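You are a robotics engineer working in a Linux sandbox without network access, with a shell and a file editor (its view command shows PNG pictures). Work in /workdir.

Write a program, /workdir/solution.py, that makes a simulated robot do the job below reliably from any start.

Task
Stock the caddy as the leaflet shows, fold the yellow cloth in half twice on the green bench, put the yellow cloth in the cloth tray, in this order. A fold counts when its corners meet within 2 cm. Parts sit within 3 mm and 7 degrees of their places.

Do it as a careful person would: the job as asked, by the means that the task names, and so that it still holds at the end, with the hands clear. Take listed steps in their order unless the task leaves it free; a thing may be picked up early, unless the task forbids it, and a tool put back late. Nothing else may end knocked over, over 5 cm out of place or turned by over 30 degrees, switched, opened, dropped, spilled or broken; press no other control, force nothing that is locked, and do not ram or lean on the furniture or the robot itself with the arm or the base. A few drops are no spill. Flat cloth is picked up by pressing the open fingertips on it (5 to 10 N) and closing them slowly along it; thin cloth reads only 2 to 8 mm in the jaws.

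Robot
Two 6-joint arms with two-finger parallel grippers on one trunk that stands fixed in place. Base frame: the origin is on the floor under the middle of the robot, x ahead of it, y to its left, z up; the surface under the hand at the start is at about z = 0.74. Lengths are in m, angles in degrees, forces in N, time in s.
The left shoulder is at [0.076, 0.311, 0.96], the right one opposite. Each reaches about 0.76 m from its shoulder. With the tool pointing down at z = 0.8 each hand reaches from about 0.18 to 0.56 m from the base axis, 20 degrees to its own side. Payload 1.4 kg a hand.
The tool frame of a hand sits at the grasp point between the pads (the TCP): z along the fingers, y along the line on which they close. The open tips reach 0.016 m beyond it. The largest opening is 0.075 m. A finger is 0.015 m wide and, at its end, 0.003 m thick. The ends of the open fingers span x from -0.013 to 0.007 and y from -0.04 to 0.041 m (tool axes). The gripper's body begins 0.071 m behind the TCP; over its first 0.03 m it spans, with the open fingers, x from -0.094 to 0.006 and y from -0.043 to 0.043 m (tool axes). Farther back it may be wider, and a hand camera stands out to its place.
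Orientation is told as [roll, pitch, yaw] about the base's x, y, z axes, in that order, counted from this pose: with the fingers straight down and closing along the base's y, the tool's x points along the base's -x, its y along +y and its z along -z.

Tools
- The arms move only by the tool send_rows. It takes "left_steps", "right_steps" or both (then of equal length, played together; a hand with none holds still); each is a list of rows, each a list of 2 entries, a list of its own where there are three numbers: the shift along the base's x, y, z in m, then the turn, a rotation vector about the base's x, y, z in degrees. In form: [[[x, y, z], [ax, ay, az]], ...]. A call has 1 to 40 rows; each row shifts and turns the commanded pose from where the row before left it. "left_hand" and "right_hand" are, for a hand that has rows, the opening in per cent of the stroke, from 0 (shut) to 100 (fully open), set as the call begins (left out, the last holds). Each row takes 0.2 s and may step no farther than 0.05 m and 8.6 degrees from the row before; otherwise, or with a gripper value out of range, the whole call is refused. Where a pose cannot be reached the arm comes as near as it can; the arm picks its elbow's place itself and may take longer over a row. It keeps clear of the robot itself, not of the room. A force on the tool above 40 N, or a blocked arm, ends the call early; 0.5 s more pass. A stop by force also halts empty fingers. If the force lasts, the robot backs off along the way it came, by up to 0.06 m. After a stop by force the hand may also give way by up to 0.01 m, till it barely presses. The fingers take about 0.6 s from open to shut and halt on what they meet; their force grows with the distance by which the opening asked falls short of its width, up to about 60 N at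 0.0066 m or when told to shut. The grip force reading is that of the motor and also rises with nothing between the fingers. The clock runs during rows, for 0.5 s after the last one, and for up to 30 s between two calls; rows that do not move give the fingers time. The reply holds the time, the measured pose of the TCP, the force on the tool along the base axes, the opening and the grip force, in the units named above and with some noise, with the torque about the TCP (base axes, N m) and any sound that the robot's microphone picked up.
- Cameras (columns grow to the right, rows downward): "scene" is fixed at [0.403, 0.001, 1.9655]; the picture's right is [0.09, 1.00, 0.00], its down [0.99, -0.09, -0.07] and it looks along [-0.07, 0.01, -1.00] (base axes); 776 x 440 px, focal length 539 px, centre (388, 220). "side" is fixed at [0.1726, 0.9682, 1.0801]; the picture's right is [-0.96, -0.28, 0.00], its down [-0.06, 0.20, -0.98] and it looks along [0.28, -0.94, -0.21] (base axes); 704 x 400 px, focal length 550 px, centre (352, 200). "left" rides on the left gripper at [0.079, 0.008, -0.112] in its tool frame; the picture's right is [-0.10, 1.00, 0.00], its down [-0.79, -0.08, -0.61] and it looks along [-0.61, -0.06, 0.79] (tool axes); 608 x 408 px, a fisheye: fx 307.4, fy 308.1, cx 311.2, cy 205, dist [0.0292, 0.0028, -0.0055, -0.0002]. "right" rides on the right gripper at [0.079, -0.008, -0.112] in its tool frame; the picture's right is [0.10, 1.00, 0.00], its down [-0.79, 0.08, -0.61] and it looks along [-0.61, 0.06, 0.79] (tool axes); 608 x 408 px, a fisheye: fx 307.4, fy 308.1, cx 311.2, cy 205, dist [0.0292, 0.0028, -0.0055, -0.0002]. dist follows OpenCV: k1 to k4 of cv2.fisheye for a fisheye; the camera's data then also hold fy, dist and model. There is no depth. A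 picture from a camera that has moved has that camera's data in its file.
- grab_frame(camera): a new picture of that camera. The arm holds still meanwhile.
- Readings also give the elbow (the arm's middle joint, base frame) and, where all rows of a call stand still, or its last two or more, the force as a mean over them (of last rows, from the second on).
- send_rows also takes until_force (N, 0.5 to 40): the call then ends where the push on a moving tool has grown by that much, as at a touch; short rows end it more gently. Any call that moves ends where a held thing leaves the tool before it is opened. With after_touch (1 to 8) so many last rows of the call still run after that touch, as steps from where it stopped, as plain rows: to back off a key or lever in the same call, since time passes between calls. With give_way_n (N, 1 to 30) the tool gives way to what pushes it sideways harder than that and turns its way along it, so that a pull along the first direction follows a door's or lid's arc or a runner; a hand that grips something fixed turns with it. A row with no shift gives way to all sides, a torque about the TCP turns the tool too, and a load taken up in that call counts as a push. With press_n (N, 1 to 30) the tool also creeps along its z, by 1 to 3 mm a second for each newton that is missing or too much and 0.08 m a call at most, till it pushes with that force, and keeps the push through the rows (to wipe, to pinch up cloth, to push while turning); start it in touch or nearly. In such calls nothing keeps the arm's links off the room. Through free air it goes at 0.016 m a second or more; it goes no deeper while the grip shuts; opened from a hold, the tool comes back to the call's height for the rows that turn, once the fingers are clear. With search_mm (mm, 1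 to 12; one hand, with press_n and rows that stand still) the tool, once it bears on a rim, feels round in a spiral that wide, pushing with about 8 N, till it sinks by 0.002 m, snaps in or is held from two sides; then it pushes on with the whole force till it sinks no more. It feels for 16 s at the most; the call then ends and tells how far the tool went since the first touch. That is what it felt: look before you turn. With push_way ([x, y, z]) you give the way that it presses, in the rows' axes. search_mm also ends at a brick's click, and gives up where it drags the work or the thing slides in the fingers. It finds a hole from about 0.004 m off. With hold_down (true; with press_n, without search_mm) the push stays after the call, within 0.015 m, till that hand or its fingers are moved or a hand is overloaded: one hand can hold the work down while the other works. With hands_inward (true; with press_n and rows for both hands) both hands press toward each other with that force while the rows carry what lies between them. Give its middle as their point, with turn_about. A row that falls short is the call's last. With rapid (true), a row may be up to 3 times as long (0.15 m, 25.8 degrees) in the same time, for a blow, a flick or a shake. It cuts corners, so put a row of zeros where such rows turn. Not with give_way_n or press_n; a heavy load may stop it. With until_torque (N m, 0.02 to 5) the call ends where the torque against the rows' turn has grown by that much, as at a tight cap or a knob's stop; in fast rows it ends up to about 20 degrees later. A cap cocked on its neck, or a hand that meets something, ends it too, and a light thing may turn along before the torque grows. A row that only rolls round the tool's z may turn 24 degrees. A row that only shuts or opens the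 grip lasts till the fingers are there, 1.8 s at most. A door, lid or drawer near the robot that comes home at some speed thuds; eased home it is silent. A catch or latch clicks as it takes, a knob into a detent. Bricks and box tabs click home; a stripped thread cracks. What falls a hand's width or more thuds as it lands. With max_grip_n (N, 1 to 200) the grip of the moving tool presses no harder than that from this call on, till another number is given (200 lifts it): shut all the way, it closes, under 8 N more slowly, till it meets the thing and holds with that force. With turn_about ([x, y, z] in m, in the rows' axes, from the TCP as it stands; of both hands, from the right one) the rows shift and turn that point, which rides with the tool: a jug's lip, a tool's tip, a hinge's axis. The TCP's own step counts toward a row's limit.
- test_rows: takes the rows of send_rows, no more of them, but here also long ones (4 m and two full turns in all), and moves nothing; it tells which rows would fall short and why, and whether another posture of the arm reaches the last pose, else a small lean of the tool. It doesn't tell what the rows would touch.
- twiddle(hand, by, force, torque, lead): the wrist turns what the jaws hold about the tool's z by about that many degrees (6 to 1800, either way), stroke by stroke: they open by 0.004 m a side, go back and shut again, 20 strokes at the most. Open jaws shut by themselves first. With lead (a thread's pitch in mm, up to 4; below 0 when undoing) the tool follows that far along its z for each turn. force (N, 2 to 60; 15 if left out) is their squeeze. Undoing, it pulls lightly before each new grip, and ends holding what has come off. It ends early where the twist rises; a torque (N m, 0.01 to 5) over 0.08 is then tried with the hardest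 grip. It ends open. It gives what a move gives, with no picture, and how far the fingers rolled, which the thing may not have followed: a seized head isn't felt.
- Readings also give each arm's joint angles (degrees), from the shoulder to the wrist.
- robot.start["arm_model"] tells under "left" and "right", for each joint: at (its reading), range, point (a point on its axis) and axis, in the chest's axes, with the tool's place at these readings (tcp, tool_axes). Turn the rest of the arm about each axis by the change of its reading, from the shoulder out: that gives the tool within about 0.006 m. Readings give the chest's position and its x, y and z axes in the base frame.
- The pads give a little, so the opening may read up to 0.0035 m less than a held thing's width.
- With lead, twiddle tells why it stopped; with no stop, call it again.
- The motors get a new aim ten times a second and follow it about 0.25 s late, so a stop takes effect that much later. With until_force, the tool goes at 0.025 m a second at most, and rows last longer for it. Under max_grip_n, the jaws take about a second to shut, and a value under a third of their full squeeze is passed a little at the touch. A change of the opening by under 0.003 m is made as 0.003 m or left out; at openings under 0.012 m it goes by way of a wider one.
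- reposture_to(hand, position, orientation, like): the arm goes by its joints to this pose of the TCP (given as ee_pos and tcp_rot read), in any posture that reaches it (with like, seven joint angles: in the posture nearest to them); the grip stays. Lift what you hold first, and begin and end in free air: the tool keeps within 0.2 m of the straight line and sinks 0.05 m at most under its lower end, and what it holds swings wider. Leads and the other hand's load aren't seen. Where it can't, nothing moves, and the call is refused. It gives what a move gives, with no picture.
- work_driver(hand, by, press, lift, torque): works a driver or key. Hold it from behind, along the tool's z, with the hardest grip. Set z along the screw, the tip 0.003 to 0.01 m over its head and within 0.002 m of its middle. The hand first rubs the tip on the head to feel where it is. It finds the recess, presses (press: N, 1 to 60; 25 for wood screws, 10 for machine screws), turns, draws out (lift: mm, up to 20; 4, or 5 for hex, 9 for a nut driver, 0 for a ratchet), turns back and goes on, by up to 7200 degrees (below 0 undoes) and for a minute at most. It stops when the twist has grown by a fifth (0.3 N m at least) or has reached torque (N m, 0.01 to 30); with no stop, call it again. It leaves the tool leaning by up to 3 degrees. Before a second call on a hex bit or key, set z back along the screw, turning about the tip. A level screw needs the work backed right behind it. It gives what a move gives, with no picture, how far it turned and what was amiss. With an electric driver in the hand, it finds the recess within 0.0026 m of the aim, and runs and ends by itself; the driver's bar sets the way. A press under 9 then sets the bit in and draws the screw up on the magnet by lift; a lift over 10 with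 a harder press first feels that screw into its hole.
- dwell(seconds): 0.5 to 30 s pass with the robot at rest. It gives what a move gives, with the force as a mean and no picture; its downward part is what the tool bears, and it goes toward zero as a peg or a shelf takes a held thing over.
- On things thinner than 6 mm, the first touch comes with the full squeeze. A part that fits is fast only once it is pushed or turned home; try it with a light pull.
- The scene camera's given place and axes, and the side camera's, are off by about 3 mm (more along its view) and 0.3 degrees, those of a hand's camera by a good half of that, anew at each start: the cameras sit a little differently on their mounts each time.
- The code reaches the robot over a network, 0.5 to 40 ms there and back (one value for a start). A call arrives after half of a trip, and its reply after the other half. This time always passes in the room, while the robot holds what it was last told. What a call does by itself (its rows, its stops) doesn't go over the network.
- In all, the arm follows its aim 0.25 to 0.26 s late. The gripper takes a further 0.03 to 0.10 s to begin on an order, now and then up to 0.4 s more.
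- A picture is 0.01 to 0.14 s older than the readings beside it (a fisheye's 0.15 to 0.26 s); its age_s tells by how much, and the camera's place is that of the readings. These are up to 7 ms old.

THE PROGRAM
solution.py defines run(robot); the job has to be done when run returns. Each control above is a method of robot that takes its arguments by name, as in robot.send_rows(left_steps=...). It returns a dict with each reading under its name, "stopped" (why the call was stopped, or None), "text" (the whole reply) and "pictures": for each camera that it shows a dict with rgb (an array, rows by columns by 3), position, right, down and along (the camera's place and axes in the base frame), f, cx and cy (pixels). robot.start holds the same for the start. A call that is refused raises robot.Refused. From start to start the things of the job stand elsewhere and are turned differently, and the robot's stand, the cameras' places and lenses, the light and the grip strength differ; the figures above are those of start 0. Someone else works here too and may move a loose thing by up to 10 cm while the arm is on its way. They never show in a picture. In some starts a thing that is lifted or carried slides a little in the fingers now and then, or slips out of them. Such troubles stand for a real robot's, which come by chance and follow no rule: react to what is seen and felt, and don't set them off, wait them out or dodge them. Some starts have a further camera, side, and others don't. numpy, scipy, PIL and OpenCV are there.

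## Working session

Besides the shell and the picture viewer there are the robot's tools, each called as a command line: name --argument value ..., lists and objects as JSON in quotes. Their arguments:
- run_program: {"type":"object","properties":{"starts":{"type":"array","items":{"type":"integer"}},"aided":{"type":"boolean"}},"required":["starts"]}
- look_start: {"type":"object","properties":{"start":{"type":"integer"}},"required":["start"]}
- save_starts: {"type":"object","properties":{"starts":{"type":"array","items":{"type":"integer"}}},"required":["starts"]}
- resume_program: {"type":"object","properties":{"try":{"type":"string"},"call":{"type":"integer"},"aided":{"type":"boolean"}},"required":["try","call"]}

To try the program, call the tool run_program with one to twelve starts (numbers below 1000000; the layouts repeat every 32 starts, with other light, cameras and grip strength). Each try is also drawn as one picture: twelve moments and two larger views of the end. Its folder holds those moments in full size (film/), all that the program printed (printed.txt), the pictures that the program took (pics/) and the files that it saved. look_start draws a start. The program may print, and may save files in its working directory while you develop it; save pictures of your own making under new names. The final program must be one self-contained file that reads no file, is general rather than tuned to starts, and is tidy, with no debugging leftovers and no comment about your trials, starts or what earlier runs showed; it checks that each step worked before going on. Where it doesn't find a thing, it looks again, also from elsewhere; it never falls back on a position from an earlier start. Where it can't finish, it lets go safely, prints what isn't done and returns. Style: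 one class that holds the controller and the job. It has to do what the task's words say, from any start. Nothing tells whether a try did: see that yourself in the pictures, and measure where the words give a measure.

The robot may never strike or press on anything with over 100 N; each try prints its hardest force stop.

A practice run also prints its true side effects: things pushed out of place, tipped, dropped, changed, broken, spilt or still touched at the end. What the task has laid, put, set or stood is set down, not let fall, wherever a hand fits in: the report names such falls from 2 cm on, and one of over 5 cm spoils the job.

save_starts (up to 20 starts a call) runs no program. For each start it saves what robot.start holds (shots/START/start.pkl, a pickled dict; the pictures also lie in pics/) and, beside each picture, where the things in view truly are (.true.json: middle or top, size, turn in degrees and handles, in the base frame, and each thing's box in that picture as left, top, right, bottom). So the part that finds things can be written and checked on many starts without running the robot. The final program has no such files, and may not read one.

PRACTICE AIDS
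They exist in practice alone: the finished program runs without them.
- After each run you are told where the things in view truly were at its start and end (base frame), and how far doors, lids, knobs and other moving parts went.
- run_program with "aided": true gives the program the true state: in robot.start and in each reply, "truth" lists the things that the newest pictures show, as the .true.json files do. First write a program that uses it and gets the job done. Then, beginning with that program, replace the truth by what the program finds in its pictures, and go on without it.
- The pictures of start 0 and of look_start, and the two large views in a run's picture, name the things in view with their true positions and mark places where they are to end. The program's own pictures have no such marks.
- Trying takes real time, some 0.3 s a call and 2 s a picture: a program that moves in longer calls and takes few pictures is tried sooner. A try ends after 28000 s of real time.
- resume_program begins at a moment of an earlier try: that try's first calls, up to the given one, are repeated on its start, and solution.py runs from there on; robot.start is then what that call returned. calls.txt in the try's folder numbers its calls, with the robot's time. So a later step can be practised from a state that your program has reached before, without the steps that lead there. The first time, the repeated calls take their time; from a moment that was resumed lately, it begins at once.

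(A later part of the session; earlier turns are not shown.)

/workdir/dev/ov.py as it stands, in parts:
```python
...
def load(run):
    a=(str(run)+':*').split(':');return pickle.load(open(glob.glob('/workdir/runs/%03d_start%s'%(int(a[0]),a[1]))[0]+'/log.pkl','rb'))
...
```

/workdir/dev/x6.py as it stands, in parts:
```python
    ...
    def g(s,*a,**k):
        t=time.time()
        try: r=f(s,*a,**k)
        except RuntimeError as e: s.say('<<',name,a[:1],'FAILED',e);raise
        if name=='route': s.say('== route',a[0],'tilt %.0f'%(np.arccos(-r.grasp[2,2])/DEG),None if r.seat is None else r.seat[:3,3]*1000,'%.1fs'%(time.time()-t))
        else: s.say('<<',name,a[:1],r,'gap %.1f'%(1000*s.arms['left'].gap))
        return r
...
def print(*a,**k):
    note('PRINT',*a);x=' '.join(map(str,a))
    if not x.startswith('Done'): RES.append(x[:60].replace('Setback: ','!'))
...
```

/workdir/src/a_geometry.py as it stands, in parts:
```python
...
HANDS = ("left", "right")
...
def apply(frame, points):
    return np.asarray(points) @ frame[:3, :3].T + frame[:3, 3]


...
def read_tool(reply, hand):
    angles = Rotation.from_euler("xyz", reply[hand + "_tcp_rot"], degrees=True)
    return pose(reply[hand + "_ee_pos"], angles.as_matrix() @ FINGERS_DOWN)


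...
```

run_program --starts '[962,963,967,989,994,995,999,1021,1026,1027,1031,1053]' --aided true

```text
start 962: the program ran to its end; ended at 378 s after 190 calls; force stops 0; side effects: none; picture: runs/054_start962/film.png
truly, at the start (base frame, m): caddy middle [0.547, 0.305, 0.757], turned -89.0 degrees; blue tissue pack middle [0.617, 0.46, 0.775], turned 7.0 degrees; red air blower middle [0.368, 0.268, 0.797], turned -15.0 degrees; dropper bottle middle [0.439, 0.423, 0.787], turned 166.0 degrees; purple inspection torch middle [0.349, 0.333, 0.775], turned 126.0 degrees; swab tube middle [0.441, 0.327, 0.779], turned 150.0 degrees; finger cot jar middle [0.318, 0.428, 0.77], turned 28.0 degrees; yellow cloth middle [0.444, 0.035, 0.742], its own corners [[0.302, 0.188, 0.741], [0.291, -0.108, 0.741], [0.587, -0.103, 0.741], [0.597, 0.163, 0.741]], 94% lying open; green bench top [0.63, 0.05, 0.74], turned 90.0 degrees; cloth tray top [0.417, -0.247, 0.744], turned 113.0 degrees; cloth tray middle [0.417, -0.247, 0.751], turned -67.0 degrees
truly, at the end (base frame, m): caddy middle [0.547, 0.305, 0.757], turned -89.0 degrees; blue tissue pack middle [0.617, 0.46, 0.775], turned 7.0 degrees; red air blower middle [0.368, 0.268, 0.797], turned -15.0 degrees; dropper bottle middle [0.439, 0.423, 0.787], turned 166.0 degrees; purple inspection torch middle [0.349, 0.333, 0.775], turned 126.0 degrees; swab tube middle [0.441, 0.327, 0.779], turned 150.0 degrees; finger cot jar middle [0.318, 0.428, 0.77], turned 28.0 degrees; yellow cloth middle [0.451, 0.006, 0.743], its own corners [[0.514, 0.085, 0.743], [0.514, 0.084, 0.745], [0.511, 0.085, 0.746], [0.505, 0.086, 0.741]], 26% lying open; green bench top [0.63, 0.05, 0.74],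 turned 90.0 degrees; cloth tray top [0.417, -0.25, 0.744], turned 112.0 degrees; cloth tray middle [0.417, -0.25, 0.751], turned -68.0 degrees
T !the fingers did not get all layers of the cloth. !the fingers did not get all layers of the cloth. FOLD2 10 t378

start 963: the program ran to its end; ended at 366 s after 195 calls; force stops 0; side effects: none; picture: runs/054_start963/film.png
truly, at the start (base frame, m): caddy middle [0.551, 0.327, 0.757], turned 92.0 degrees; blue tissue pack middle [0.369, 0.579, 0.775], turned -3.0 degrees; red air blower middle [0.496, 0.544, 0.797], turned -48.0 degrees; dropper bottle middle [0.377, 0.333, 0.787], turned 12.0 degrees; purple inspection torch middle [0.444, 0.308, 0.775], turned 104.0 degrees; swab tube middle [0.417, 0.39, 0.779], turned 87.0 degrees; finger cot jar middle [0.325, 0.434, 0.77], turned 38.0 degrees; yellow cloth middle [0.471, 0.031, 0.742], its own corners [[0.326, 0.182, 0.741], [0.321, -0.114, 0.741], [0.617, -0.104, 0.741], [0.622, 0.163, 0.741]], 95% lying open; green bench top [0.68, 0.05, 0.74], turned 90.0 degrees; cloth tray top [0.537, -0.241, 0.744], turned 102.0 degrees; cloth tray middle [0.537, -0.241, 0.751], turned -78.0 degrees
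truly, at the end (base frame, m): caddy middle [0.551, 0.327, 0.757], turned 92.0 degrees; blue tissue pack middle [0.369, 0.579, 0.775], turned -3.0 degrees; red air blower middle [0.496, 0.544, 0.797], turned -48.0 degrees; dropper bottle middle [0.377, 0.333, 0.787], turned 12.0 degrees; purple inspection torch middle [0.444, 0.308, 0.775], turned 104.0 degrees; swab tube middle [0.417, 0.39, 0.779], turned 87.0 degrees; finger cot jar middle [0.325, 0.434, 0.77], turned 38.0 degrees; yellow cloth middle [0.453, -0.028, 0.744], its own corners [[0.53, 0.04, 0.743], [0.534, 0.036, 0.746], [0.516, 0.047, 0.746], [0.517, 0.043, 0.741]], 28% lying open; green bench top [0.68, 0.05, 0.74], turned 90.0 degrees; cloth tray top [0.537, -0.241, 0.744], turned 102.0 degrees
T !the fingers did not get all layers of the cloth. !the fingers did not get all layers of the cloth. FOLD2 21 t366

start 967: the program ran to its end; ended at 360 s after 186 calls; force stops 0; side effects: none; picture: runs/054_start967/film.png
truly, at the start (base frame, m): caddy middle [0.574, 0.314, 0.757], turned 98.0 degrees; blue tissue pack middle [0.458, 0.481, 0.775], turned 38.0 degrees; red air blower middle [0.371, 0.548, 0.797], turned 51.0 degrees; dropper bottle middle [0.38, 0.383, 0.787], turned 57.0 degrees; purple inspection torch middle [0.302, 0.396, 0.775], turned -173.0 degrees; swab tube middle [0.286, 0.45, 0.779], turned 27.0 degrees; finger cot jar middle [0.385, 0.454, 0.77], turned -137.0 degrees; yellow cloth middle [0.488, 0.025, 0.742], its own corners [[0.329, 0.161, 0.741], [0.353, -0.134, 0.741], [0.646, -0.095, 0.741], [0.625, 0.171, 0.741]], 95% lying open; green bench top [0.63, 0.05, 0.74], turned 90.0 degrees; cloth tray top [0.421, -0.315, 0.744],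 turned 101.0 degrees; cloth tray middle [0.421, -0.315, 0.751], turned -79.0 degrees
truly, at the end (base frame, m): caddy middle [0.574, 0.314, 0.757], turned 98.0 degrees; blue tissue pack middle [0.458, 0.481, 0.775], turned 38.0 degrees; red air blower middle [0.371, 0.548, 0.797], turned 51.0 degrees; dropper bottle middle [0.38, 0.383, 0.787], turned 57.0 degrees; purple inspection torch middle [0.302, 0.396, 0.775], turned -173.0 degrees; swab tube middle [0.286, 0.45, 0.779], turned 27.0 degrees; finger cot jar middle [0.385, 0.454, 0.77], turned -137.0 degrees; yellow cloth middle [0.459, -0.025, 0.744], its own corners [[0.53, 0.044, 0.743], [0.529, 0.049, 0.745], [0.525, 0.053, 0.747], [0.523, 0.045, 0.741]], 26% lying open; green bench top [0.63, 0.05, 0.74], turned 90.0 degrees; cloth tray top [0.421, -0.315, 0.744], turned 101.0 degrees; cloth tray middle [0.421, -0.315, 0.751], turned -79.0 degrees
T !the fingers did not get all layers of the cloth. !the fingers did not get all layers of the cloth. FOLD2 11 t360

start 989: the program ran to its end; ended at 406 s after 216 calls; force stops 0; side effects: none; picture: runs/054_start989/film.png
truly, at the start (base frame, m): caddy middle [0.535, 0.373, 0.757], turned -53.0 degrees; blue tissue pack middle [0.345, 0.459, 0.775], turned 62.0 degrees; red air blower middle [0.509, 0.14, 0.797], turned 52.0 degrees; dropper bottle middle [0.343, 0.284, 0.787], turned 119.0 degrees; purple inspection torch middle [0.33, 0.197, 0.775], turned -144.0 degrees; swab tube middle [0.423, 0.214, 0.779], turned 150.0 degrees; finger cot jar middle [0.249, 0.204, 0.77], turned 116.0 degrees; yellow cloth middle [0.425, -0.063, 0.742], its own corners [[0.256, 0.06, 0.741], [0.303, -0.232, 0.741], [0.592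, -0.171, 0.741], [0.551, 0.093, 0.741]], 95% lying open; green bench top [0.63, -0.05, 0.74], turned 90.0 degrees; cloth tray top [0.536, -0.376, 0.744], turned 111.0 degrees; red grating case middle [0.4, 0.91, 0.749], turned -98.0 degrees
truly, at the end (base frame, m): caddy middle [0.535, 0.373, 0.757], turned -53.0 degrees; blue tissue pack middle [0.345, 0.459, 0.775], turned 62.0 degrees; red air blower middle [0.509, 0.14, 0.797], turned 52.0 degrees; dropper bottle middle [0.343, 0.284, 0.787], turned 119.0 degrees; purple inspection torch middle [0.33, 0.197, 0.775], turned -144.0 degrees; swab tube middle [0.423, 0.214, 0.779], turned 150.0 degrees; finger cot jar middle [0.249, 0.204, 0.77], turned 116.0 degrees; yellow cloth middle [0.4, -0.065, 0.742], its own corners [[0.261, 0.021, 0.741], [0.556, -0.013, 0.741], [0.553, -0.015, 0.743], [0.259, 0.018, 0.742]], 50% lying open; green bench top [0.63, -0.05, 0.74], turned 90.0 degrees; cloth tray top [0.536, -0.376, 0.744], turned 111.0 degrees; cloth tray middle [0.536, -0.376, 0.751], turned -69.0 degrees
T !the fingers did not get all layers of the cloth. !the fingers did not get all layers of the cloth. !a pose is out of reach. !a pose is out of reach. !a pose is out of reach. !a pose is out of reach. !a pose is out of reach. !its corners do not meet. Not done: fold the cloth in half twice; its corners do not m FOLD2 298 t406

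start 994: the program ran to its end; ended at 579 s after 314 calls; force stops 0; side effects: none; picture: runs/054_start994/film.png
truly, at the start (base frame, m): caddy middle [0.548, 0.305, 0.757], turned -89.0 degrees; blue tissue pack middle [0.617, 0.46, 0.775], turned 7.0 degrees; red air blower middle [0.368, 0.268, 0.797], turned -15.0 degrees; dropper bottle middle [0.439, 0.423, 0.787], turned 166.0 degrees; purple inspection torch middle [0.349, 0.333, 0.775], turned 126.0 degrees; swab tube middle [0.441, 0.327, 0.779], turned 150.0 degrees; finger cot jar middle [0.318, 0.428, 0.77], turned 28.0 degrees; yellow cloth middle [0.444, 0.034, 0.742], its own corners [[0.302, 0.188, 0.741], [0.291, -0.108, 0.741], [0.587, -0.103, 0.741], [0.597, 0.163, 0.741]], 94% lying open; green bench top [0.63, 0.05, 0.74], turned 90.0 degrees; cloth tray top [0.417, -0.247, 0.744], turned 113.0 degrees; cloth tray middle [0.417, -0.247, 0.751], turned -67.0 degrees
truly, at the end (base frame, m): caddy middle [0.548, 0.305, 0.757], turned -89.0 degrees; blue tissue pack middle [0.617, 0.46, 0.775], turned 7.0 degrees; red air blower middle [0.368, 0.268, 0.797], turned -15.0 degrees; dropper bottle middle [0.439, 0.423, 0.787], turned 166.0 degrees; purple inspection torch middle [0.349, 0.333, 0.775], turned 126.0 degrees; swab tube middle [0.441, 0.327, 0.779], turned 150.0 degrees; finger cot jar middle [0.318, 0.428, 0.77], turned 28.0 degrees; yellow cloth middle [0.46, -0.003, 0.744], its own corners [[0.537, 0.062, 0.743], [0.539, 0.06, 0.746], [0.532, 0.069, 0.746], [0.525, 0.065, 0.741]], 27% lying open; green bench top [0.63, 0.05, 0.74], turned 90.0 degrees; cloth tray top [0.417, -0.247, 0.744], turned 113.0 degrees; cloth tray middle [0.417, -0.247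, 0.751], turned -67.0 degrees
T !there is no room to fold the cloth. !there is no room to fold the cloth. !the fingers did not get all layers of the cloth. !the fingers did not get all layers of the cloth. FOLD2 15 t579

start 995: the program ran to its end; ended at 394 s after 211 calls; force stops 0; side effects: none; picture: runs/054_start995/film.png
truly, at the start (base frame, m): caddy middle [0.551, 0.327, 0.757], turned 92.0 degrees; blue tissue pack middle [0.369, 0.579, 0.775], turned -3.0 degrees; red air blower middle [0.496, 0.544, 0.797], turned -48.0 degrees; dropper bottle middle [0.377, 0.333, 0.787], turned 12.0 degrees; purple inspection torch middle [0.444, 0.308, 0.775], turned 104.0 degrees; swab tube middle [0.417, 0.39, 0.779], turned 87.0 degrees; finger cot jar middle [0.325, 0.434, 0.77], turned 38.0 degrees; yellow cloth middle [0.471, 0.031, 0.742], its own corners [[0.326, 0.182, 0.741], [0.321, -0.114, 0.741], [0.617, -0.104, 0.741], [0.622, 0.163, 0.741]], 95% lying open; green bench top [0.68, 0.05, 0.74], turned 90.0 degrees; cloth tray top [0.537, -0.241, 0.744], turned 102.0 degrees; cloth tray middle [0.537, -0.241, 0.751], turned -78.0 degrees
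truly, at the end (base frame, m): caddy middle [0.551, 0.327, 0.757], turned 92.0 degrees; blue tissue pack middle [0.369, 0.579, 0.775], turned -3.0 degrees; red air blower middle [0.496, 0.544, 0.797], turned -48.0 degrees; dropper bottle middle [0.377, 0.333, 0.787], turned 12.0 degrees; purple inspection torch middle [0.444, 0.308, 0.775], turned 104.0 degrees; swab tube middle [0.417, 0.39, 0.779], turned 87.0 degrees; finger cot jar middle [0.325, 0.434, 0.77], turned 38.0 degrees; yellow cloth middle [0.447, -0.028, 0.744], its own corners [[0.521, 0.04, 0.743], [0.522, 0.04, 0.747], [0.511, 0.049, 0.746], [0.507, 0.044, 0.741]], 27% lying open; green bench top [0.68, 0.05, 0.74], turned 90.0 degrees; cloth tray top [0.537, -0.241, 0.744], turned 102.0 degrees
T !the fingers did not get all layers of the cloth. !the fingers did not get all layers of the cloth. !stopped in row 3 (left hand): the arm was blocked ( FOLD2 16 t394

start 999: the program ran to its end; ended at 372 s after 202 calls; force stops 0; side effects: none; picture: runs/054_start999/film.png
truly, at the start (base frame, m): caddy middle [0.574, 0.314, 0.757], turned 98.0 degrees; blue tissue pack middle [0.458, 0.481, 0.775], turned 38.0 degrees; red air blower middle [0.37, 0.548, 0.797], turned 51.0 degrees; dropper bottle middle [0.379, 0.383, 0.787], turned 57.0 degrees; purple inspection torch middle [0.302, 0.396, 0.775], turned -173.0 degrees; swab tube middle [0.286, 0.45, 0.779], turned 27.0 degrees; finger cot jar middle [0.385, 0.454, 0.77], turned -137.0 degrees; yellow cloth middle [0.488, 0.025, 0.742], its own corners [[0.329, 0.161, 0.741], [0.353, -0.134, 0.741], [0.646, -0.095, 0.741], [0.625, 0.171, 0.741]], 95% lying open; green bench top [0.63, 0.05, 0.74], turned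 90.0 degrees; cloth tray top [0.421, -0.314, 0.744], turned 101.0 degrees; cloth tray middle [0.421, -0.314, 0.751], turned -79.0 degrees
truly, at the end (base frame, m): caddy middle [0.574, 0.314, 0.757], turned 98.0 degrees; blue tissue pack middle [0.458, 0.481, 0.775], turned 38.0 degrees; red air blower middle [0.37, 0.548, 0.797], turned 51.0 degrees; dropper bottle middle [0.379, 0.383, 0.787], turned 57.0 degrees; purple inspection torch middle [0.302, 0.396, 0.775], turned -173.0 degrees; swab tube middle [0.286, 0.45, 0.779], turned 27.0 degrees; finger cot jar middle [0.385, 0.454, 0.77], turned -137.0 degrees; yellow cloth middle [0.447, -0.002, 0.744], its own corners [[0.517, 0.07, 0.743], [0.515, 0.075, 0.745], [0.505, 0.081, 0.746], [0.503, 0.073, 0.741]], 27% lying open; green bench top [0.63, 0.05, 0.74], turned 90.0 degrees; cloth tray top [0.421, -0.314, 0.744], turned 101.0 degrees; cloth tray middle [0.421, -0.314, 0.751], turned -79.0 degrees
T !the fingers did not get all layers of the cloth. !the fingers did not get all layers of the cloth. FOLD2 16 t372

start 1021: the program ran to its end; ended at 463 s after 266 calls; force stops 0; side effects: none; picture: runs/054_start1021/film.png
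truly, at the start (base frame, m): caddy middle [0.534, 0.373, 0.757], turned -53.0 degrees; blue tissue pack middle [0.345, 0.459, 0.775], turned 62.0 degrees; red air blower middle [0.509, 0.14, 0.797], turned 52.0 degrees; dropper bottle middle [0.343, 0.284, 0.787], turned 119.0 degrees; purple inspection torch middle [0.33, 0.197, 0.775], turned -144.0 degrees; swab tube middle [0.423, 0.214, 0.779], turned 150.0 degrees; finger cot jar middle [0.249, 0.204, 0.77], turned 116.0 degrees; yellow cloth middle [0.425, -0.063, 0.742], its own corners [[0.256, 0.06, 0.741], [0.303, -0.232, 0.741], [0.592, -0.171, 0.741], [0.551, 0.093, 0.741]], 95% lying open; green bench top [0.63, -0.05, 0.74], turned 90.0 degrees; cloth tray top [0.536, -0.376, 0.744], turned 111.0 degrees; caddy leaflet middle [0.772, 0.23, 0.873], turned -93.0 degrees
truly, at the end (base frame, m): caddy middle [0.534, 0.373, 0.757], turned -53.0 degrees; blue tissue pack middle [0.345, 0.459, 0.775], turned 62.0 degrees; red air blower middle [0.509, 0.14, 0.797], turned 52.0 degrees; dropper bottle middle [0.343, 0.284, 0.787], turned 119.0 degrees; purple inspection torch middle [0.33, 0.197, 0.775], turned -144.0 degrees; swab tube middle [0.423, 0.214, 0.779], turned 150.0 degrees; finger cot jar middle [0.249, 0.204, 0.77], turned 116.0 degrees; yellow cloth middle [0.453, -0.052, 0.744], its own corners [[0.526, 0.016, 0.742], [0.53, 0.014, 0.747], [0.519, 0.022, 0.746], [0.518, 0.017, 0.741]], 27% lying open; green bench top [0.63, -0.05, 0.74], turned 90.0 degrees; cloth tray top [0.536, -0.376, 0.744], turned 111.0 degrees; cloth tray middle [0.536, -0.376, 0.751], turned -69.0 degrees
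T !the fingers did not get all layers of the cloth. !the fingers did not get all layers of the cloth. !the fingers did not get all layers of the cloth. FOLD2 13 t463

start 1026: the program ran to its end; ended at 373 s after 192 calls; force stops 0; side effects: none; picture: runs/054_start1026/film.png
truly, at the start (base frame, m): caddy middle [0.547, 0.305, 0.757], turned -89.0 degrees; blue tissue pack middle [0.617, 0.46, 0.775], turned 7.0 degrees; red air blower middle [0.368, 0.268, 0.797], turned -15.0 degrees; dropper bottle middle [0.439, 0.423, 0.787], turned 166.0 degrees; purple inspection torch middle [0.349, 0.333, 0.775], turned 126.0 degrees; swab tube middle [0.441, 0.327, 0.779], turned 150.0 degrees; finger cot jar middle [0.318, 0.428, 0.77], turned 28.0 degrees; yellow cloth middle [0.444, 0.035, 0.742], its own corners [[0.302, 0.188, 0.741], [0.291, -0.108, 0.741], [0.587, -0.103, 0.741], [0.597, 0.163, 0.741]], 94% lying open; green bench top [0.63, 0.05, 0.74], turned 90.0 degrees; cloth tray top [0.417, -0.247, 0.744], turned 113.0 degrees; cloth tray middle [0.417, -0.247, 0.751], turned -67.0 degrees
truly, at the end (base frame, m): caddy middle [0.547, 0.305, 0.757], turned -89.0 degrees; blue tissue pack middle [0.617, 0.46, 0.775], turned 7.0 degrees; red air blower middle [0.368, 0.268, 0.797], turned -15.0 degrees; dropper bottle middle [0.439, 0.423, 0.787], turned 166.0 degrees; purple inspection torch middle [0.349, 0.333, 0.775], turned 126.0 degrees; swab tube middle [0.441, 0.327, 0.779], turned 150.0 degrees; finger cot jar middle [0.318, 0.428, 0.77], turned 28.0 degrees; yellow cloth middle [0.455, -0.004, 0.744], its own corners [[0.527, 0.066, 0.742], [0.53, 0.064, 0.746], [0.521, 0.073, 0.746], [0.518, 0.067,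 0.741]], 27% lying open; green bench top [0.63, 0.05, 0.74], turned 90.0 degrees; cloth tray top [0.417, -0.249, 0.744], turned 113.0 degrees; cloth tray middle [0.417, -0.249, 0.751], turned -67.0 degrees
T !the fingers did not get all layers of the cloth. !the fingers did not get all layers of the cloth. FOLD2 13 t372

start 1027: the program ran to its end; ended at 400 s after 207 calls; force stops 0; side effects: none; picture: runs/054_start1027/film.png
truly, at the start (base frame, m): caddy middle [0.551, 0.327, 0.757], turned 92.0 degrees; blue tissue pack middle [0.369, 0.579, 0.775], turned -3.0 degrees; red air blower middle [0.496, 0.544, 0.797], turned -48.0 degrees; dropper bottle middle [0.377, 0.333, 0.787], turned 12.0 degrees; purple inspection torch middle [0.444, 0.308, 0.775], turned 104.0 degrees; swab tube middle [0.417, 0.39, 0.779], turned 87.0 degrees; finger cot jar middle [0.325, 0.434, 0.77], turned 38.0 degrees; yellow cloth middle [0.471, 0.031, 0.742], its own corners [[0.326, 0.182, 0.741], [0.321, -0.114, 0.741], [0.617, -0.104, 0.741], [0.622, 0.163, 0.741]], 95% lying open; green bench top [0.68, 0.05, 0.74], turned 90.0 degrees; cloth tray top [0.537, -0.241, 0.744], turned 102.0 degrees; cloth tray middle [0.537, -0.241, 0.751], turned -78.0 degrees
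truly, at the end (base frame, m): caddy middle [0.551, 0.327, 0.757], turned 92.0 degrees; blue tissue pack middle [0.369, 0.579, 0.775], turned -3.0 degrees; red air blower middle [0.496, 0.544, 0.797], turned -48.0 degrees; dropper bottle middle [0.366, 0.419, 0.756], turned 15.0 degrees; purple inspection torch middle [0.444, 0.308, 0.775], turned 104.0 degrees; swab tube middle [0.417, 0.39, 0.779], turned 87.0 degrees; finger cot jar middle [0.313, 0.447, 0.77], turned 50.0 degrees; yellow cloth middle [0.456, -0.011, 0.744], its own corners [[0.527, 0.077, 0.741], [0.506, 0.061, 0.745], [0.502, 0.06, 0.746], [0.518, 0.077, 0.741]], 29% lying open; green bench top [0.68, 0.05, 0.74], turned 90.0 degrees; cloth tray top [0.537, -0.241, 0.744], turned 102.0 degrees
T !the fingers did not get all layers of the cloth. !the fingers did not get all layers of the cloth. !a pose is out of reach. FOLD2 30 t400

start 1031: the program ran to its end; ended at 366 s after 185 calls; force stops 0; side effects: none; picture: runs/054_start1031/film.png
truly, at the start (base frame, m): caddy middle [0.574, 0.314, 0.757], turned 98.0 degrees; blue tissue pack middle [0.458, 0.481, 0.775], turned 38.0 degrees; red air blower middle [0.371, 0.548, 0.797], turned 51.0 degrees; dropper bottle middle [0.38, 0.383, 0.787], turned 57.0 degrees; purple inspection torch middle [0.302, 0.396, 0.775], turned -173.0 degrees; swab tube middle [0.286, 0.45, 0.779], turned 27.0 degrees; finger cot jar middle [0.385, 0.454, 0.77], turned -137.0 degrees; yellow cloth middle [0.488, 0.025, 0.742], its own corners [[0.329, 0.161, 0.741], [0.353, -0.134, 0.741], [0.646, -0.095, 0.741], [0.625, 0.171, 0.741]], 95% lying open; green bench top [0.63, 0.05, 0.74], turned 90.0 degrees; cloth tray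 top [0.421, -0.315, 0.744], turned 101.0 degrees; cloth tray middle [0.421, -0.315, 0.751], turned -79.0 degrees
truly, at the end (base frame, m): caddy middle [0.574, 0.314, 0.757], turned 98.0 degrees; blue tissue pack middle [0.458, 0.481, 0.775], turned 38.0 degrees; red air blower middle [0.371, 0.548, 0.797], turned 51.0 degrees; dropper bottle middle [0.38, 0.383, 0.787], turned 57.0 degrees; purple inspection torch middle [0.302, 0.396, 0.775], turned -173.0 degrees; swab tube middle [0.286, 0.45, 0.779], turned 27.0 degrees; finger cot jar middle [0.385, 0.454, 0.77], turned -137.0 degrees; yellow cloth middle [0.449, -0.012, 0.745], its own corners [[0.525, 0.057, 0.743], [0.52, 0.054, 0.745], [0.519, 0.056, 0.746], [0.514, 0.06, 0.741]], 26% lying open; green bench top [0.63, 0.05, 0.74], turned 90.0 degrees; cloth tray top [0.421, -0.315, 0.744], turned 101.0 degrees; cloth tray middle [0.421, -0.315, 0.751], turned -79.0 degrees
T !the fingers did not get all layers of the cloth. !the fingers did not get all layers of the cloth. FOLD2 11 t366

start 1053: the program ran to its end; ended at 395 s after 206 calls; force stops 0; side effects: none; picture: runs/054_start1053/film.png
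truly, at the start (base frame, m): caddy middle [0.535, 0.373, 0.757], turned -53.0 degrees; blue tissue pack middle [0.345, 0.459, 0.775], turned 62.0 degrees; red air blower middle [0.509, 0.14, 0.797], turned 52.0 degrees; dropper bottle middle [0.343, 0.284, 0.787], turned 119.0 degrees; purple inspection torch middle [0.33, 0.197, 0.775], turned -144.0 degrees; swab tube middle [0.423, 0.214, 0.779], turned 150.0 degrees; finger cot jar middle [0.249, 0.204, 0.77], turned 116.0 degrees; yellow cloth middle [0.425, -0.063, 0.742], its own corners [[0.256, 0.06, 0.741], [0.303, -0.232, 0.741], [0.592, -0.171, 0.741], [0.551, 0.093, 0.741]], 95% lying open; green bench top [0.63, -0.05, 0.74], turned 90.0 degrees; cloth tray top [0.536, -0.376, 0.744], turned 111.0 degrees
truly, at the end (base frame, m): caddy middle [0.535, 0.373, 0.757], turned -53.0 degrees; blue tissue pack middle [0.345, 0.459, 0.775], turned 62.0 degrees; red air blower middle [0.509, 0.14, 0.797], turned 52.0 degrees; dropper bottle middle [0.343, 0.284, 0.787], turned 119.0 degrees; purple inspection torch middle [0.33, 0.197, 0.775], turned -144.0 degrees; swab tube middle [0.423, 0.214, 0.779], turned 150.0 degrees; finger cot jar middle [0.249, 0.204, 0.77], turned 116.0 degrees; yellow cloth middle [0.404, -0.067, 0.742], its own corners [[0.264, 0.016, 0.741], [0.559, -0.011, 0.741], [0.552, -0.01, 0.743], [0.263, 0.014, 0.742]], 51% lying open; green bench top [0.63, -0.05, 0.74], turned 90.0 degrees; cloth tray top [0.536, -0.376, 0.744], turned 111.0 degrees; cloth tray middle [0.536, -0.376, 0.751], turned -69.0 degrees
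T !the fingers did not get all layers of the cloth. !the fingers did not get all layers of the cloth. !a pose is out of reach. !a pose is out of reach. !a pose is out of reach. !a pose is out of reach. !a pose is out of reach. !its corners do not meet. Not done: fold the cloth in half twice; its corners do not m FOLD2 297 t395
```

```bash
cd /workdir/dev; cat > tab9.py <<'E'
import re,sys,glob,ast,pickle
exec(open('/workdir/src/a_geometry.py').read())
for d in [d for r in sys.argv[1:] for d in sorted(glob.glob('/workdir/runs/%03d_*'%int(r)))]:
  A=open(d+'/log.txt').read().split('\n');LL=[r for k,kw,r in pickle.load(open(d+'/log.pkl','rb')) if k!='state']
  k=[i for i,l in enumerate(A) if 'PLAN ' in l];e=next((i for i,l in enumerate(A) if 'CLOTH FOLD2' in l),len(A));f=next((i for i,l in enumerate(A) if l.startswith('F1')),0);k=[i for i in k if i>f]
  for a,b in zip(k,k[1:]+[e+1]):
    L=A[a:b];g=lambda p:[l for l in L if p in l]
    C=lambda t,i=0:np.array(ast.literal_eval(re.search(r'\[\[.*?\]\]',g('CLOTH '+t)[i]).group(0)),float)
    N=lambda t:int(re.search(r'\[(\d+) ',g('CLOTH '+t)[0]).group(1))
    def z(t,h):
        n=N(t)
        while 'left_ee_pos' not in LL[n]: n-=1
        return apply(read_tool(LL[n],h),(0.006,0,0.016))[2]*1000
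    if not g('CLOTH touch') or not g('PINCH left'): continue
    c0=C('touch');u=(c0[1]-c0[0]);u[2]=0;u/=norm(u);v=np.cross([0,0,1],u);R=np.c_[u,v];out=d.split('_start')[0][-2:]+':%4s'%d.split('start')[1]
    tr=re.search(r"'lift': ([\d.]+)",g('TRIAL')[0]) if g('TRIAL') else None
    out+=' h%2.0f'%(float(tr.group(1))*1000 if tr else 0)+' L %3.0f %3.0f v%3.0f%3.0f'%(norm(c0[3]-c0[2]),norm(c0[0]-c0[1]),(c0[0]-c0[3])@v,(c0[1]-c0[2])@v)
    for t in('seed','arch','soft','undone'):
        if not g('CLOTH '+t): continue
        m=(C(t)-c0)@R;out+=' %s %2.0f %2.0f (%3.0f%3.0f)'%(t[0],m[3,0],-m[2,0],m[0,0]-m[3,0],m[2,0]-m[1,0])
    out+=' tip %2.0f %2.0f'%tuple(z('soft',h)-z('touch',h) for h in HANDS)
    out+=' g '+re.search(r'soft ([\d.]+)',g('PINCH left')[0]).group(1)+' '+' '.join(re.findall(r'firm ([\d.]+)',g('PINCH left')[0]))
    if g('CLOTH lifted'): out+=' z %s'%(C('lifted')[[3,0,1,2],2]-740).astype(int)
    if g('CLOTH FOLD2') and g('CLOTH lifted'):
        c=C('FOLD2');m=(c-c[3])@R;out+=' F %2.0f,%2.0f %2.0f,%2.0f %2.0f,%2.0f'%(*m[0],*m[1],*m[2])+' =%d'%max(norm(a-b) for a in c for b in c)
    print(out)
E
OMP_NUM_THREADS=1 timeout 500 python tab9.py 054
```

```text
54:1021 h45 L 299 300 v -0  2 s  7 15 (  1 -1) a 13 23 ( -0 -1) s 32 48 ( -3 -8) u 10 17 ( -2 -7) tip 14 41 g 5.0 4.2 2.9
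54:1021 h20 L 294 292 v  7 -1 s  9 10 ( -2 -3) a 11 14 ( -3 -4) s 28 28 ( -6 -8) u  2 12 ( -5 -8) tip 10 17 g 5.3 4.2 2.9
54:1021 h45 L 294 295 v  5 -2 s 14  6 ( -4 -0) a 27 18 ( -4  1) s 53 24 (-14 -2) u 23  6 (-12  3) tip 14 43 g 4.6 4.0 2.1
54:1021 h45 L 294 295 v  5 -3 s  7 15 ( -0  1) a 12 21 (  0  2) s 30 43 ( -7 -1) tip 13 45 g 4.4 4.4 3.2 z [30 26 24 38] F  8,-1 12,-2  1, 5 =13
54:1026 h45 L 299 299 v  2  2 s  5 15 (  1 -1) a 12 19 (  1  0) s 33 35 ( -1  0) u 17 14 ( -1 -1) tip 15 41 g 5.0 4.0 2.8
54:1026 h20 L 296 296 v  2  1 s -8 15 (  0 -0) a -8 15 ( -0  0) s 13 14 ( -2 -1) u -10 15 ( -1 -2) tip  7 15 g 3.0 2.0 3.2
54:1026 h45 L 294 295 v  1 -1 s  7 10 (  2  0) a  9 18 (  2  0) s 30 29 ( -2  2) tip 15 39 g 4.2 4.2 2.8 z [22 19 18 28] F  9,-1 12,-3  3, 6 =13
54:1027 h45 L 294 296 v  3  0 s 11 14 (  0  2) a 13 19 (  0  1) s 26 33 ( -2  2) u -4 21 ( -1  2) tip 16 43 g 5.1 3.9 2.7
54:1027 h20 L 291 292 v  2  1 s  4 -3 (  0 -4) a  5 -2 ( -1 -4) s 40 18 ( -3 -2) u -10 19 ( -3 -1) tip  6 15 g 4.3 3.5 3.5
54:1027 h45 L 283 280 v  2  2 s  0 12 ( -3 -4) a  1 15 ( -4 -4) s 20 26 ( -4 -0) tip 14 41 g 5.9 4.3 2.7 z [13  6 36 43] F  9,-2 -15,-13 -19,-14 =30
54:1031 h45 L 299 299 v -0  3 s -2 11 (  1  0) a  2 17 (  0 -1) s 13 28 ( -0 -1) u -4 16 ( -6  1) tip 13 42 g 13.5 4.0 3.3
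54:1031 h20 L 295 296 v -0  2 s  6 13 (  1  0) a  7 13 (  1 -0) s 22 35 ( -8  0) u -2 11 ( -9  1) tip  4 18 g 12.5 7.3 2.6
54:1031 h45 L 295 296 v -1  2 s  4 16 (  0  0) a 13 24 (  0  0) s 30 45 (  0  2) tip 13 42 g 5.0 4.0 2.6 z [26 21 31 36] F 11,-3  6,-6  5,-4 =11
54:1053 h45 L 298 299 v  3  4 s  3 16 (  0 -0) a  4 25 (  0 -1) s 16 27 ( -4 -3) u  7  9 ( -1 -9) tip 15 43 g 12.5 4.2 3.2
54:1053 h20 L 292 292 v  8 -4 s -3 10 ( -1  2) a -3 13 ( -1  2) s 27 29 (-10  0) u -3  7 (-11  5) tip  6 18 g 4.4 4.4 2.7
54: 962 h45 L 299 299 v  2  3 s  8 13 (  0  0) a 14 20 (  1  0) s 24 35 (  0  1) u -1 16 ( -0  3) tip 12 40 g 6.7 4.6 4.6
54: 962 h20 L 296 295 v  3  2 s  8 14 (  0 -1) a  9 17 (  0  0) s 25 36 (  0  1) u -3 12 ( -1  1) tip  5 14 g 5.7 4.1 3.9
54: 962 h45 L 297 296 v  2  3 s  4 18 ( -0  0) a 14 25 (  0  0) s 28 33 ( -1 -1) tip 15 41 g 6.0 4.4 3.9 z [25 23 25 31] F  9,-2  9,-3  6,-1 =10
54: 963 h45 L 298 299 v  1  0 s  5 11 (  1 -0) a 11 14 ( -0 -1) s 30 31 ( -2  1) u  3 26 ( -2  2) tip 16 44 g 4.2 3.2 2.8
54: 963 h20 L 287 288 v -1  1 s  1 -4 (  1 -1) a  2 -4 (  1 -1) s 30 10 (  1 -2) u 10 -13 (  1 -1) tip  5 16 g 14.0 8.4 3.2
54: 963 h45 L 296 296 v  1  0 s  3 12 (  1 -6) a  9 20 ( -2 -7) s 35 34 ( -4 -7) tip 16 43 g 4.2 3.2 2.8 z [25 15 15 36] F 13,-3 17,-7 -1, 4 =21
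54: 967 h45 L 300 300 v  2  0 s  5 17 ( -2  0) a 13 31 ( -1  1) s 29 51 ( -1  3) u  1 31 (  0  3) tip 11 42 g 5.0 4.1 2.6
54: 967 h20 L 296 295 v  1 -0 s  8 12 (  0  0) a  8 13 (  1 -1) s 26 27 ( -1 -1) u  7  5 ( -2 -2) tip  7 13 g 8.8 8.6 2.6
54: 967 h45 L 296 295 v  1  1 s 10 12 ( -1 -1) a 17 21 ( -0 -1) s 31 32 ( -1 -1) tip 15 39 g 5.6 4.4 2.8 z [25 24 27 33] F  7,-1  6, 4  2, 8 =11
54: 989 h45 L 299 299 v  2  4 s  7 12 (  0 -1) a 12 17 (  0 -2) s 28 35 ( -3 -2) u  2 14 ( -3 -1) tip 14 45 g 4.5 3.9 3.0
54: 989 h20 L 295 294 v  3  1 s -2  9 ( -1 -1) a -3 11 ( -1 -1) s 12 16 ( -2 -2) u -11 10 ( -1 -1) tip  9 19 g 4.2 3.0 2.7
54: 994 h45 L 298 297 v  2  2 s  9 13 ( -1  0) a 15 22 ( -1 -1) s 28 31 ( -1  1) u  2 11 ( -2  0) tip 10 40 g 5.5 4.1 2.9
54: 994 h20 L 295 294 v  2  1 s  9 13 (  0 -1) a  9 13 (  0 -0) s 14 13 ( -2  0) u -12 15 ( -2  0) tip  9 18 g 4.1 2.9 3.5
54: 994 h45 L 297 296 v  2  0 s 11 13 (  0 -1) a 16 19 (  0 -1) s 33 30 ( -3 -1) tip 16 43 g 4.6 3.8 2.6 z [26 20 19 30] F 12,-2 14,-4  7, 4 =15
54: 995 h45 L 298 299 v  4  1 s  7 10 (  1 -1) a 13 15 (  0 -1) s 30 31 ( -1  0) u -1 32 ( -1  0) tip 16 40 g 4.6 3.6 2.6
54: 995 h20 L 287 289 v  2  0 s  8 -5 ( -0 -1) a  8 -2 ( -0 -1) s 29  8 ( -2 -3) u -3  8 ( -5 -4) tip  8 18 g 13.2 4.0 3.3
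54: 995 h45 L 294 293 v  6 -3 s 11  6 ( -1  1) a 15 18 (  0  1) s 28 33 ( -7  8) tip 14 42 g 4.6 3.6 3.0 z [31 22 21 36] F 14,-4 15,-4  4, 5 =16
54: 999 h45 L 298 298 v  4  1 s  9 14 (  1 -0) a 18 23 (  0 -0) s 35 36 ( -6 -4) u  8 14 ( -6 -3) tip 16 42 g 4.6 3.6 3.0
54: 999 h20 L 296 295 v  3 -1 s  6 12 (  0  0) a  7 14 (  0  0) s 15 19 ( -6 -1) u -7 16 ( -6  1) tip 11 13 g 3.3 3.3 3.0
54: 999 h45 L 296 297 v  1  1 s  8 16 (  0  0) a 15 22 (  0  0) s 28 34 ( -3  1) tip 15 40 g 4.6 4.0 3.0 z [30 20 25 37] F 14,-3 12, 2  2, 8 =16
```

```bash
cd /workdir/runs; for s in 989 1027 995; do echo == $s; awk '/TRIAL 1/{f=1} f' 054_start$s/log.txt | grep -v "SIGHT\|look\|CLOTH\|^F1" | cut -c1-330 | head -14; done; echo == 994; grep -v "SIGHT\|look\|^F1" 054_start994/log.txt | cut -c1-200 | head -60
```

```text
== 989
[115 220] TRIAL 1 {'lift': 0.02, 'opening': 0.06, 'clamp': 0.01, 'inward': 0.005, 'deeper': 0.012}
[139 258] PINCH left soft 4.2 firm 3.0 [-1.1  0.1  1.2] right soft 2.7 firm 2.7 [ 0.1 -1.2 -1.7]
PRINT Setback: the fingers did not get all layers of the cloth.
[154 281] SPANS [300.6 149.1]
[156 282] HERE 3.9 [394.6 -68.9] -7 [300.8 149. ]
[156 282] SLIDE 4.4 [380. -60.] 0
    TEXT send_rows None ['left hand out of reach, approached as far as the arm can: row 31 (row 31: the arm would meet the other arm; short by 0.021 m and 4.0 degrees)']
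PRINT Setback: a pose is out of reach.
[166 305] SPANS [300.9 149. ]
[168 306] HERE 3.9 [394.4 -68.9] -7 [300.8 149.1]
[168 306] SLIDE 4.4 [380. -60.] 0
    TEXT send_rows None ['left hand out of reach, approached as far as the arm can: row 32 (row 32: the arm would meet the other arm; short by 0.021 m and 4.0 degrees)']
PRINT Setback: a pose is out of reach.
[178 330] SPANS [300.8 149.1]
== 1027
[111 212] TRIAL 1 {'lift': 0.02, 'opening': 0.06, 'clamp': 0.01, 'inward': 0.005, 'deeper': 0.012}
[133 248] PINCH left soft 4.3 firm 3.5 [0.4 0.7 6.2] right soft 3.5 firm 3.5 [ 0.1  0.3 -1.2]
    TEXT send_rows None ["right hand out of reach, approached as far as the arm can: row 1 (row 1: the arm can't take that pose from this posture; short by 0.0 m and 6.0 degrees)"]
PRINT Setback: the fingers did not get all layers of the cloth.
[149 276] find dropper bottle () {'within': 0.14} False  []
[149 276] find dropper bottle () {} False  []
[149 276] find finger cot jar () {'within': 0.14} True [312.1 448.1 740. ] ['fin 0.90/0.89/1.1']
[149 276] SPANS [249.1 147.4]
[151 278] find dropper bottle () {'within': 0.14} False  []
[151 278] find dropper bottle () {} False  []
[151 278] HERE inf [388.4 164.1] -1 [249.  147.3]
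[151 278] SLIDE 7.3 [420.   0.] 10
    TEXT send_rows None ["left hand out of reach, approached as far as the arm can: row 7 (row 7: the arm would meet the robot's body; short by 0.009 m and 0.0 degrees)"]
PRINT Setback: a pose is out of reach.
== 995
[111 213] TRIAL 1 {'lift': 0.02, 'opening': 0.06, 'clamp': 0.01, 'inward': 0.005, 'deeper': 0.012}
    TEXT send_rows stopped in row 4 (left hand): the held thing left the tool; the commanded pose is now the measured one ['stopped in row 4 (left hand): the held thing left the tool; the commanded pose is now the measured one']
[135 251] PINCH left soft 13.2 firm 4.0 [ 2.1 -0.2  0.4] right soft 3.3 firm 3.3 [ 2.1  0.4 -1. ]
    TEXT send_rows None ["right hand out of reach, approached as far as the arm can: row 1 (row 1: the arm can't take that pose from this posture; short by 0.0 m and 6.0 degrees)"]
PRINT Setback: the fingers did not get all layers of the cloth.
[150 277] SPANS [295.9 148.7]
[152 278] HERE 3.9 [460.7   0.5] 1 [296.  148.6]
[152 278] SLIDE 4.7 [440. -20.] 0
    TEXT send_rows None ['left hand out of reach, approached as far as the arm can: row 37 (row 37: the arm would meet the other arm; short by 0.008 m and 1.0 degrees)']
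    TEXT send_rows stopped in row 3 (left hand): the arm was blocked (arm near the other arm); the commanded pose is now the measured one ['stops so far: 1', 'stopped in row 3 (left hand): the arm was blocked (arm near the other arm); the commanded pose is now the measured one']
    TEXT reposture_to None ['stops so far: 1']
    TEXT reposture_to None ['stops so far: 1']
PRINT Setback: stopped in row 3 (left hand): the arm was blocked (arm near the other arm); the commanded pose is now the measured one.
    TEXT send_rows None ['stops so far: 1']
== 994
VAR {'skip': 1, 'stop': 1, 'name': 'T', 'trials': [{}, {'lift': 0.02, 'clamp': 0.01, 'opening': 0.06}, {}]}
    TEXT reposture_to None ['head pan, tilt: [-1.8, 54.0]']
    TEXT reposture_to None ['head pan, tilt: [-1.8, 54.0]']
    TEXT send_rows None ['head pan, tilt: [-1.8, 54.0]']
[4 7] find caddy () {} True [546.8 306.7 739.9] ['cad 0.83/0.80/1.3']
[4 7] find tray () {} True [ 419.3 -248.2  740. ] ['tra 0.84/0.83/0.3']
[4 7] find tissue pack () {} True [617.1 462.9 740. ] ['tis 0.95/0.95/0.4']
[4 7] find dropper bottle () {} True [437.3 425.3 740. ] ['dro 0.89/0.79/0.6']
[4 7] find air blower () {} True [366.6 270.2 740. ] ['air 0.96/0.94/0.5']
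[4 7] find finger cot jar () {} True [316.  431.4 740. ] ['fin 0.87/0.83/0.4']
[4 7] find swab tube () {} True [440.3 330.9 740. ] ['swa 0.87/0.83/0.5']
[4 7] find inspection torch () {} True [347.  335.3 740. ] ['ins 0.90/0.86/0.6']
    TEXT send_rows None ['head pan, tilt: [-1.8, 54.0]']
    TEXT send_rows None ['head pan, tilt: [-1.8, 54.0]']
    TEXT send_rows None ['head pan, tilt: [-1.8, 54.0]']
    TEXT send_rows None ['head pan, tilt: [-1.8, 54.0]']
PRINT Done: stock the caddy.
    TEXT send_rows None ['head pan, tilt: [-1.8, 54.0]']
    TEXT send_rows None ['head pan, tilt: [-1.8, 54.0]']
    TEXT send_rows None ['head pan, tilt: [-1.8, 54.0]']
    TEXT send_rows None ['head pan, tilt: [-1.8, 54.0]']
    TEXT send_rows None ['head pan, tilt: [-1.8, 54.0]']
    TEXT send_rows None ['head pan, tilt: [-1.8, 54.0]']
[24 43] CLOTH survey [[302, 188, 741], [291, -108, 741], [587, -103, 741], [597, 163, 741]] top 0.765
[24 43] HERE 14.3 [443.4  36.7] -3 [305.4 283.2]
[24 43] SLIDE 8.8 [420.  60.] -10
    TEXT send_rows None ['head pan, tilt: [-1.8, 54.0]']
    TEXT send_rows None ['head pan, tilt: [-1.8, 54.0]']
    TEXT send_rows None ['head pan, tilt: [-1.8, 54.0]']
    TEXT send_rows None ['head pan, tilt: [-1.8, 54.0]']
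    TEXT send_rows None ['head pan, tilt: [-1.8, 54.0]']
    TEXT send_rows None ['head pan, tilt: [-1.8, 54.0]']
[31 66] CLOTH survey [[301, 222, 741], [254, -68, 741], [544, -115, 741], [593, 176, 741]] top 0.746
[31 66] HERE 16.8 [423.6  56. ] -10 [300.5 297.6]
[31 66] SLIDE 13.9 [400.  60.] -10
    TEXT send_rows None ['head pan, tilt: [-1.8, 54.0]']
    TEXT send_rows None ['head pan, tilt: [-1.8, 54.0]']
    TEXT send_rows None ['head pan, tilt: [-1.8, 54.0]']
    TEXT send_rows None ['head pan, tilt: [-1.8, 54.0]']
    TEXT send_rows None ['head pan, tilt: [-1.8, 54.0]']
    TEXT send_rows None ['head pan, tilt: [-1.8, 54.0]']
[38 89] CLOTH survey [[288, 228, 741], [232, -64, 741], [523, -114, 741], [577, 173, 741]] top 0.748
[38 89] HERE inf [405.1  57.7] -11 [298.6 297.3]
[38 89] SLIDE 13.5 [400.  60.] -10
    TEXT send_rows None ['head pan, tilt: [-1.8, 54.0]']
    TEXT send_rows None ['head pan, tilt: [-1.8, 54.0]']
    TEXT send_rows None ['head pan, tilt: [-1.8, 54.0]']
    TEXT send_rows None ['head pan, tilt: [-1.8, 54.0]']
    TEXT send_rows None ['head pan, tilt: [-1.8, 54.0]']
    TEXT send_rows None ['head pan, tilt: [-1.8, 54.0]']
[45 111] CLOTH survey [[287, 227, 741], [232, -65, 741], [523, -113, 741], [576, 173, 741]] top 0.749
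[45 111] HERE inf [404.7  57. ] -11 [298.8 297.4]
PRINT Setback: there is no room to fold the cloth.
    TEXT send_rows None ['head pan, tilt: [-1.8, 54.0]']
    TEXT send_rows None ['head pan, tilt: [-1.8, 54.0]']
    TEXT send_rows None ['head pan, tilt: [-1.8, 54.0]']
[49 115] SPANS [298.8 297.5]
    TEXT send_rows None ['head pan, tilt: [-1.8, 54.0]']
[51 116] CLOTH survey [[287, 227, 741], [232, -65, 741], [523, -113, 741], [576, 173, 741]] top 0.749
[51 116] HERE inf [404.9  57. ] -11 [299.  297.8]
```

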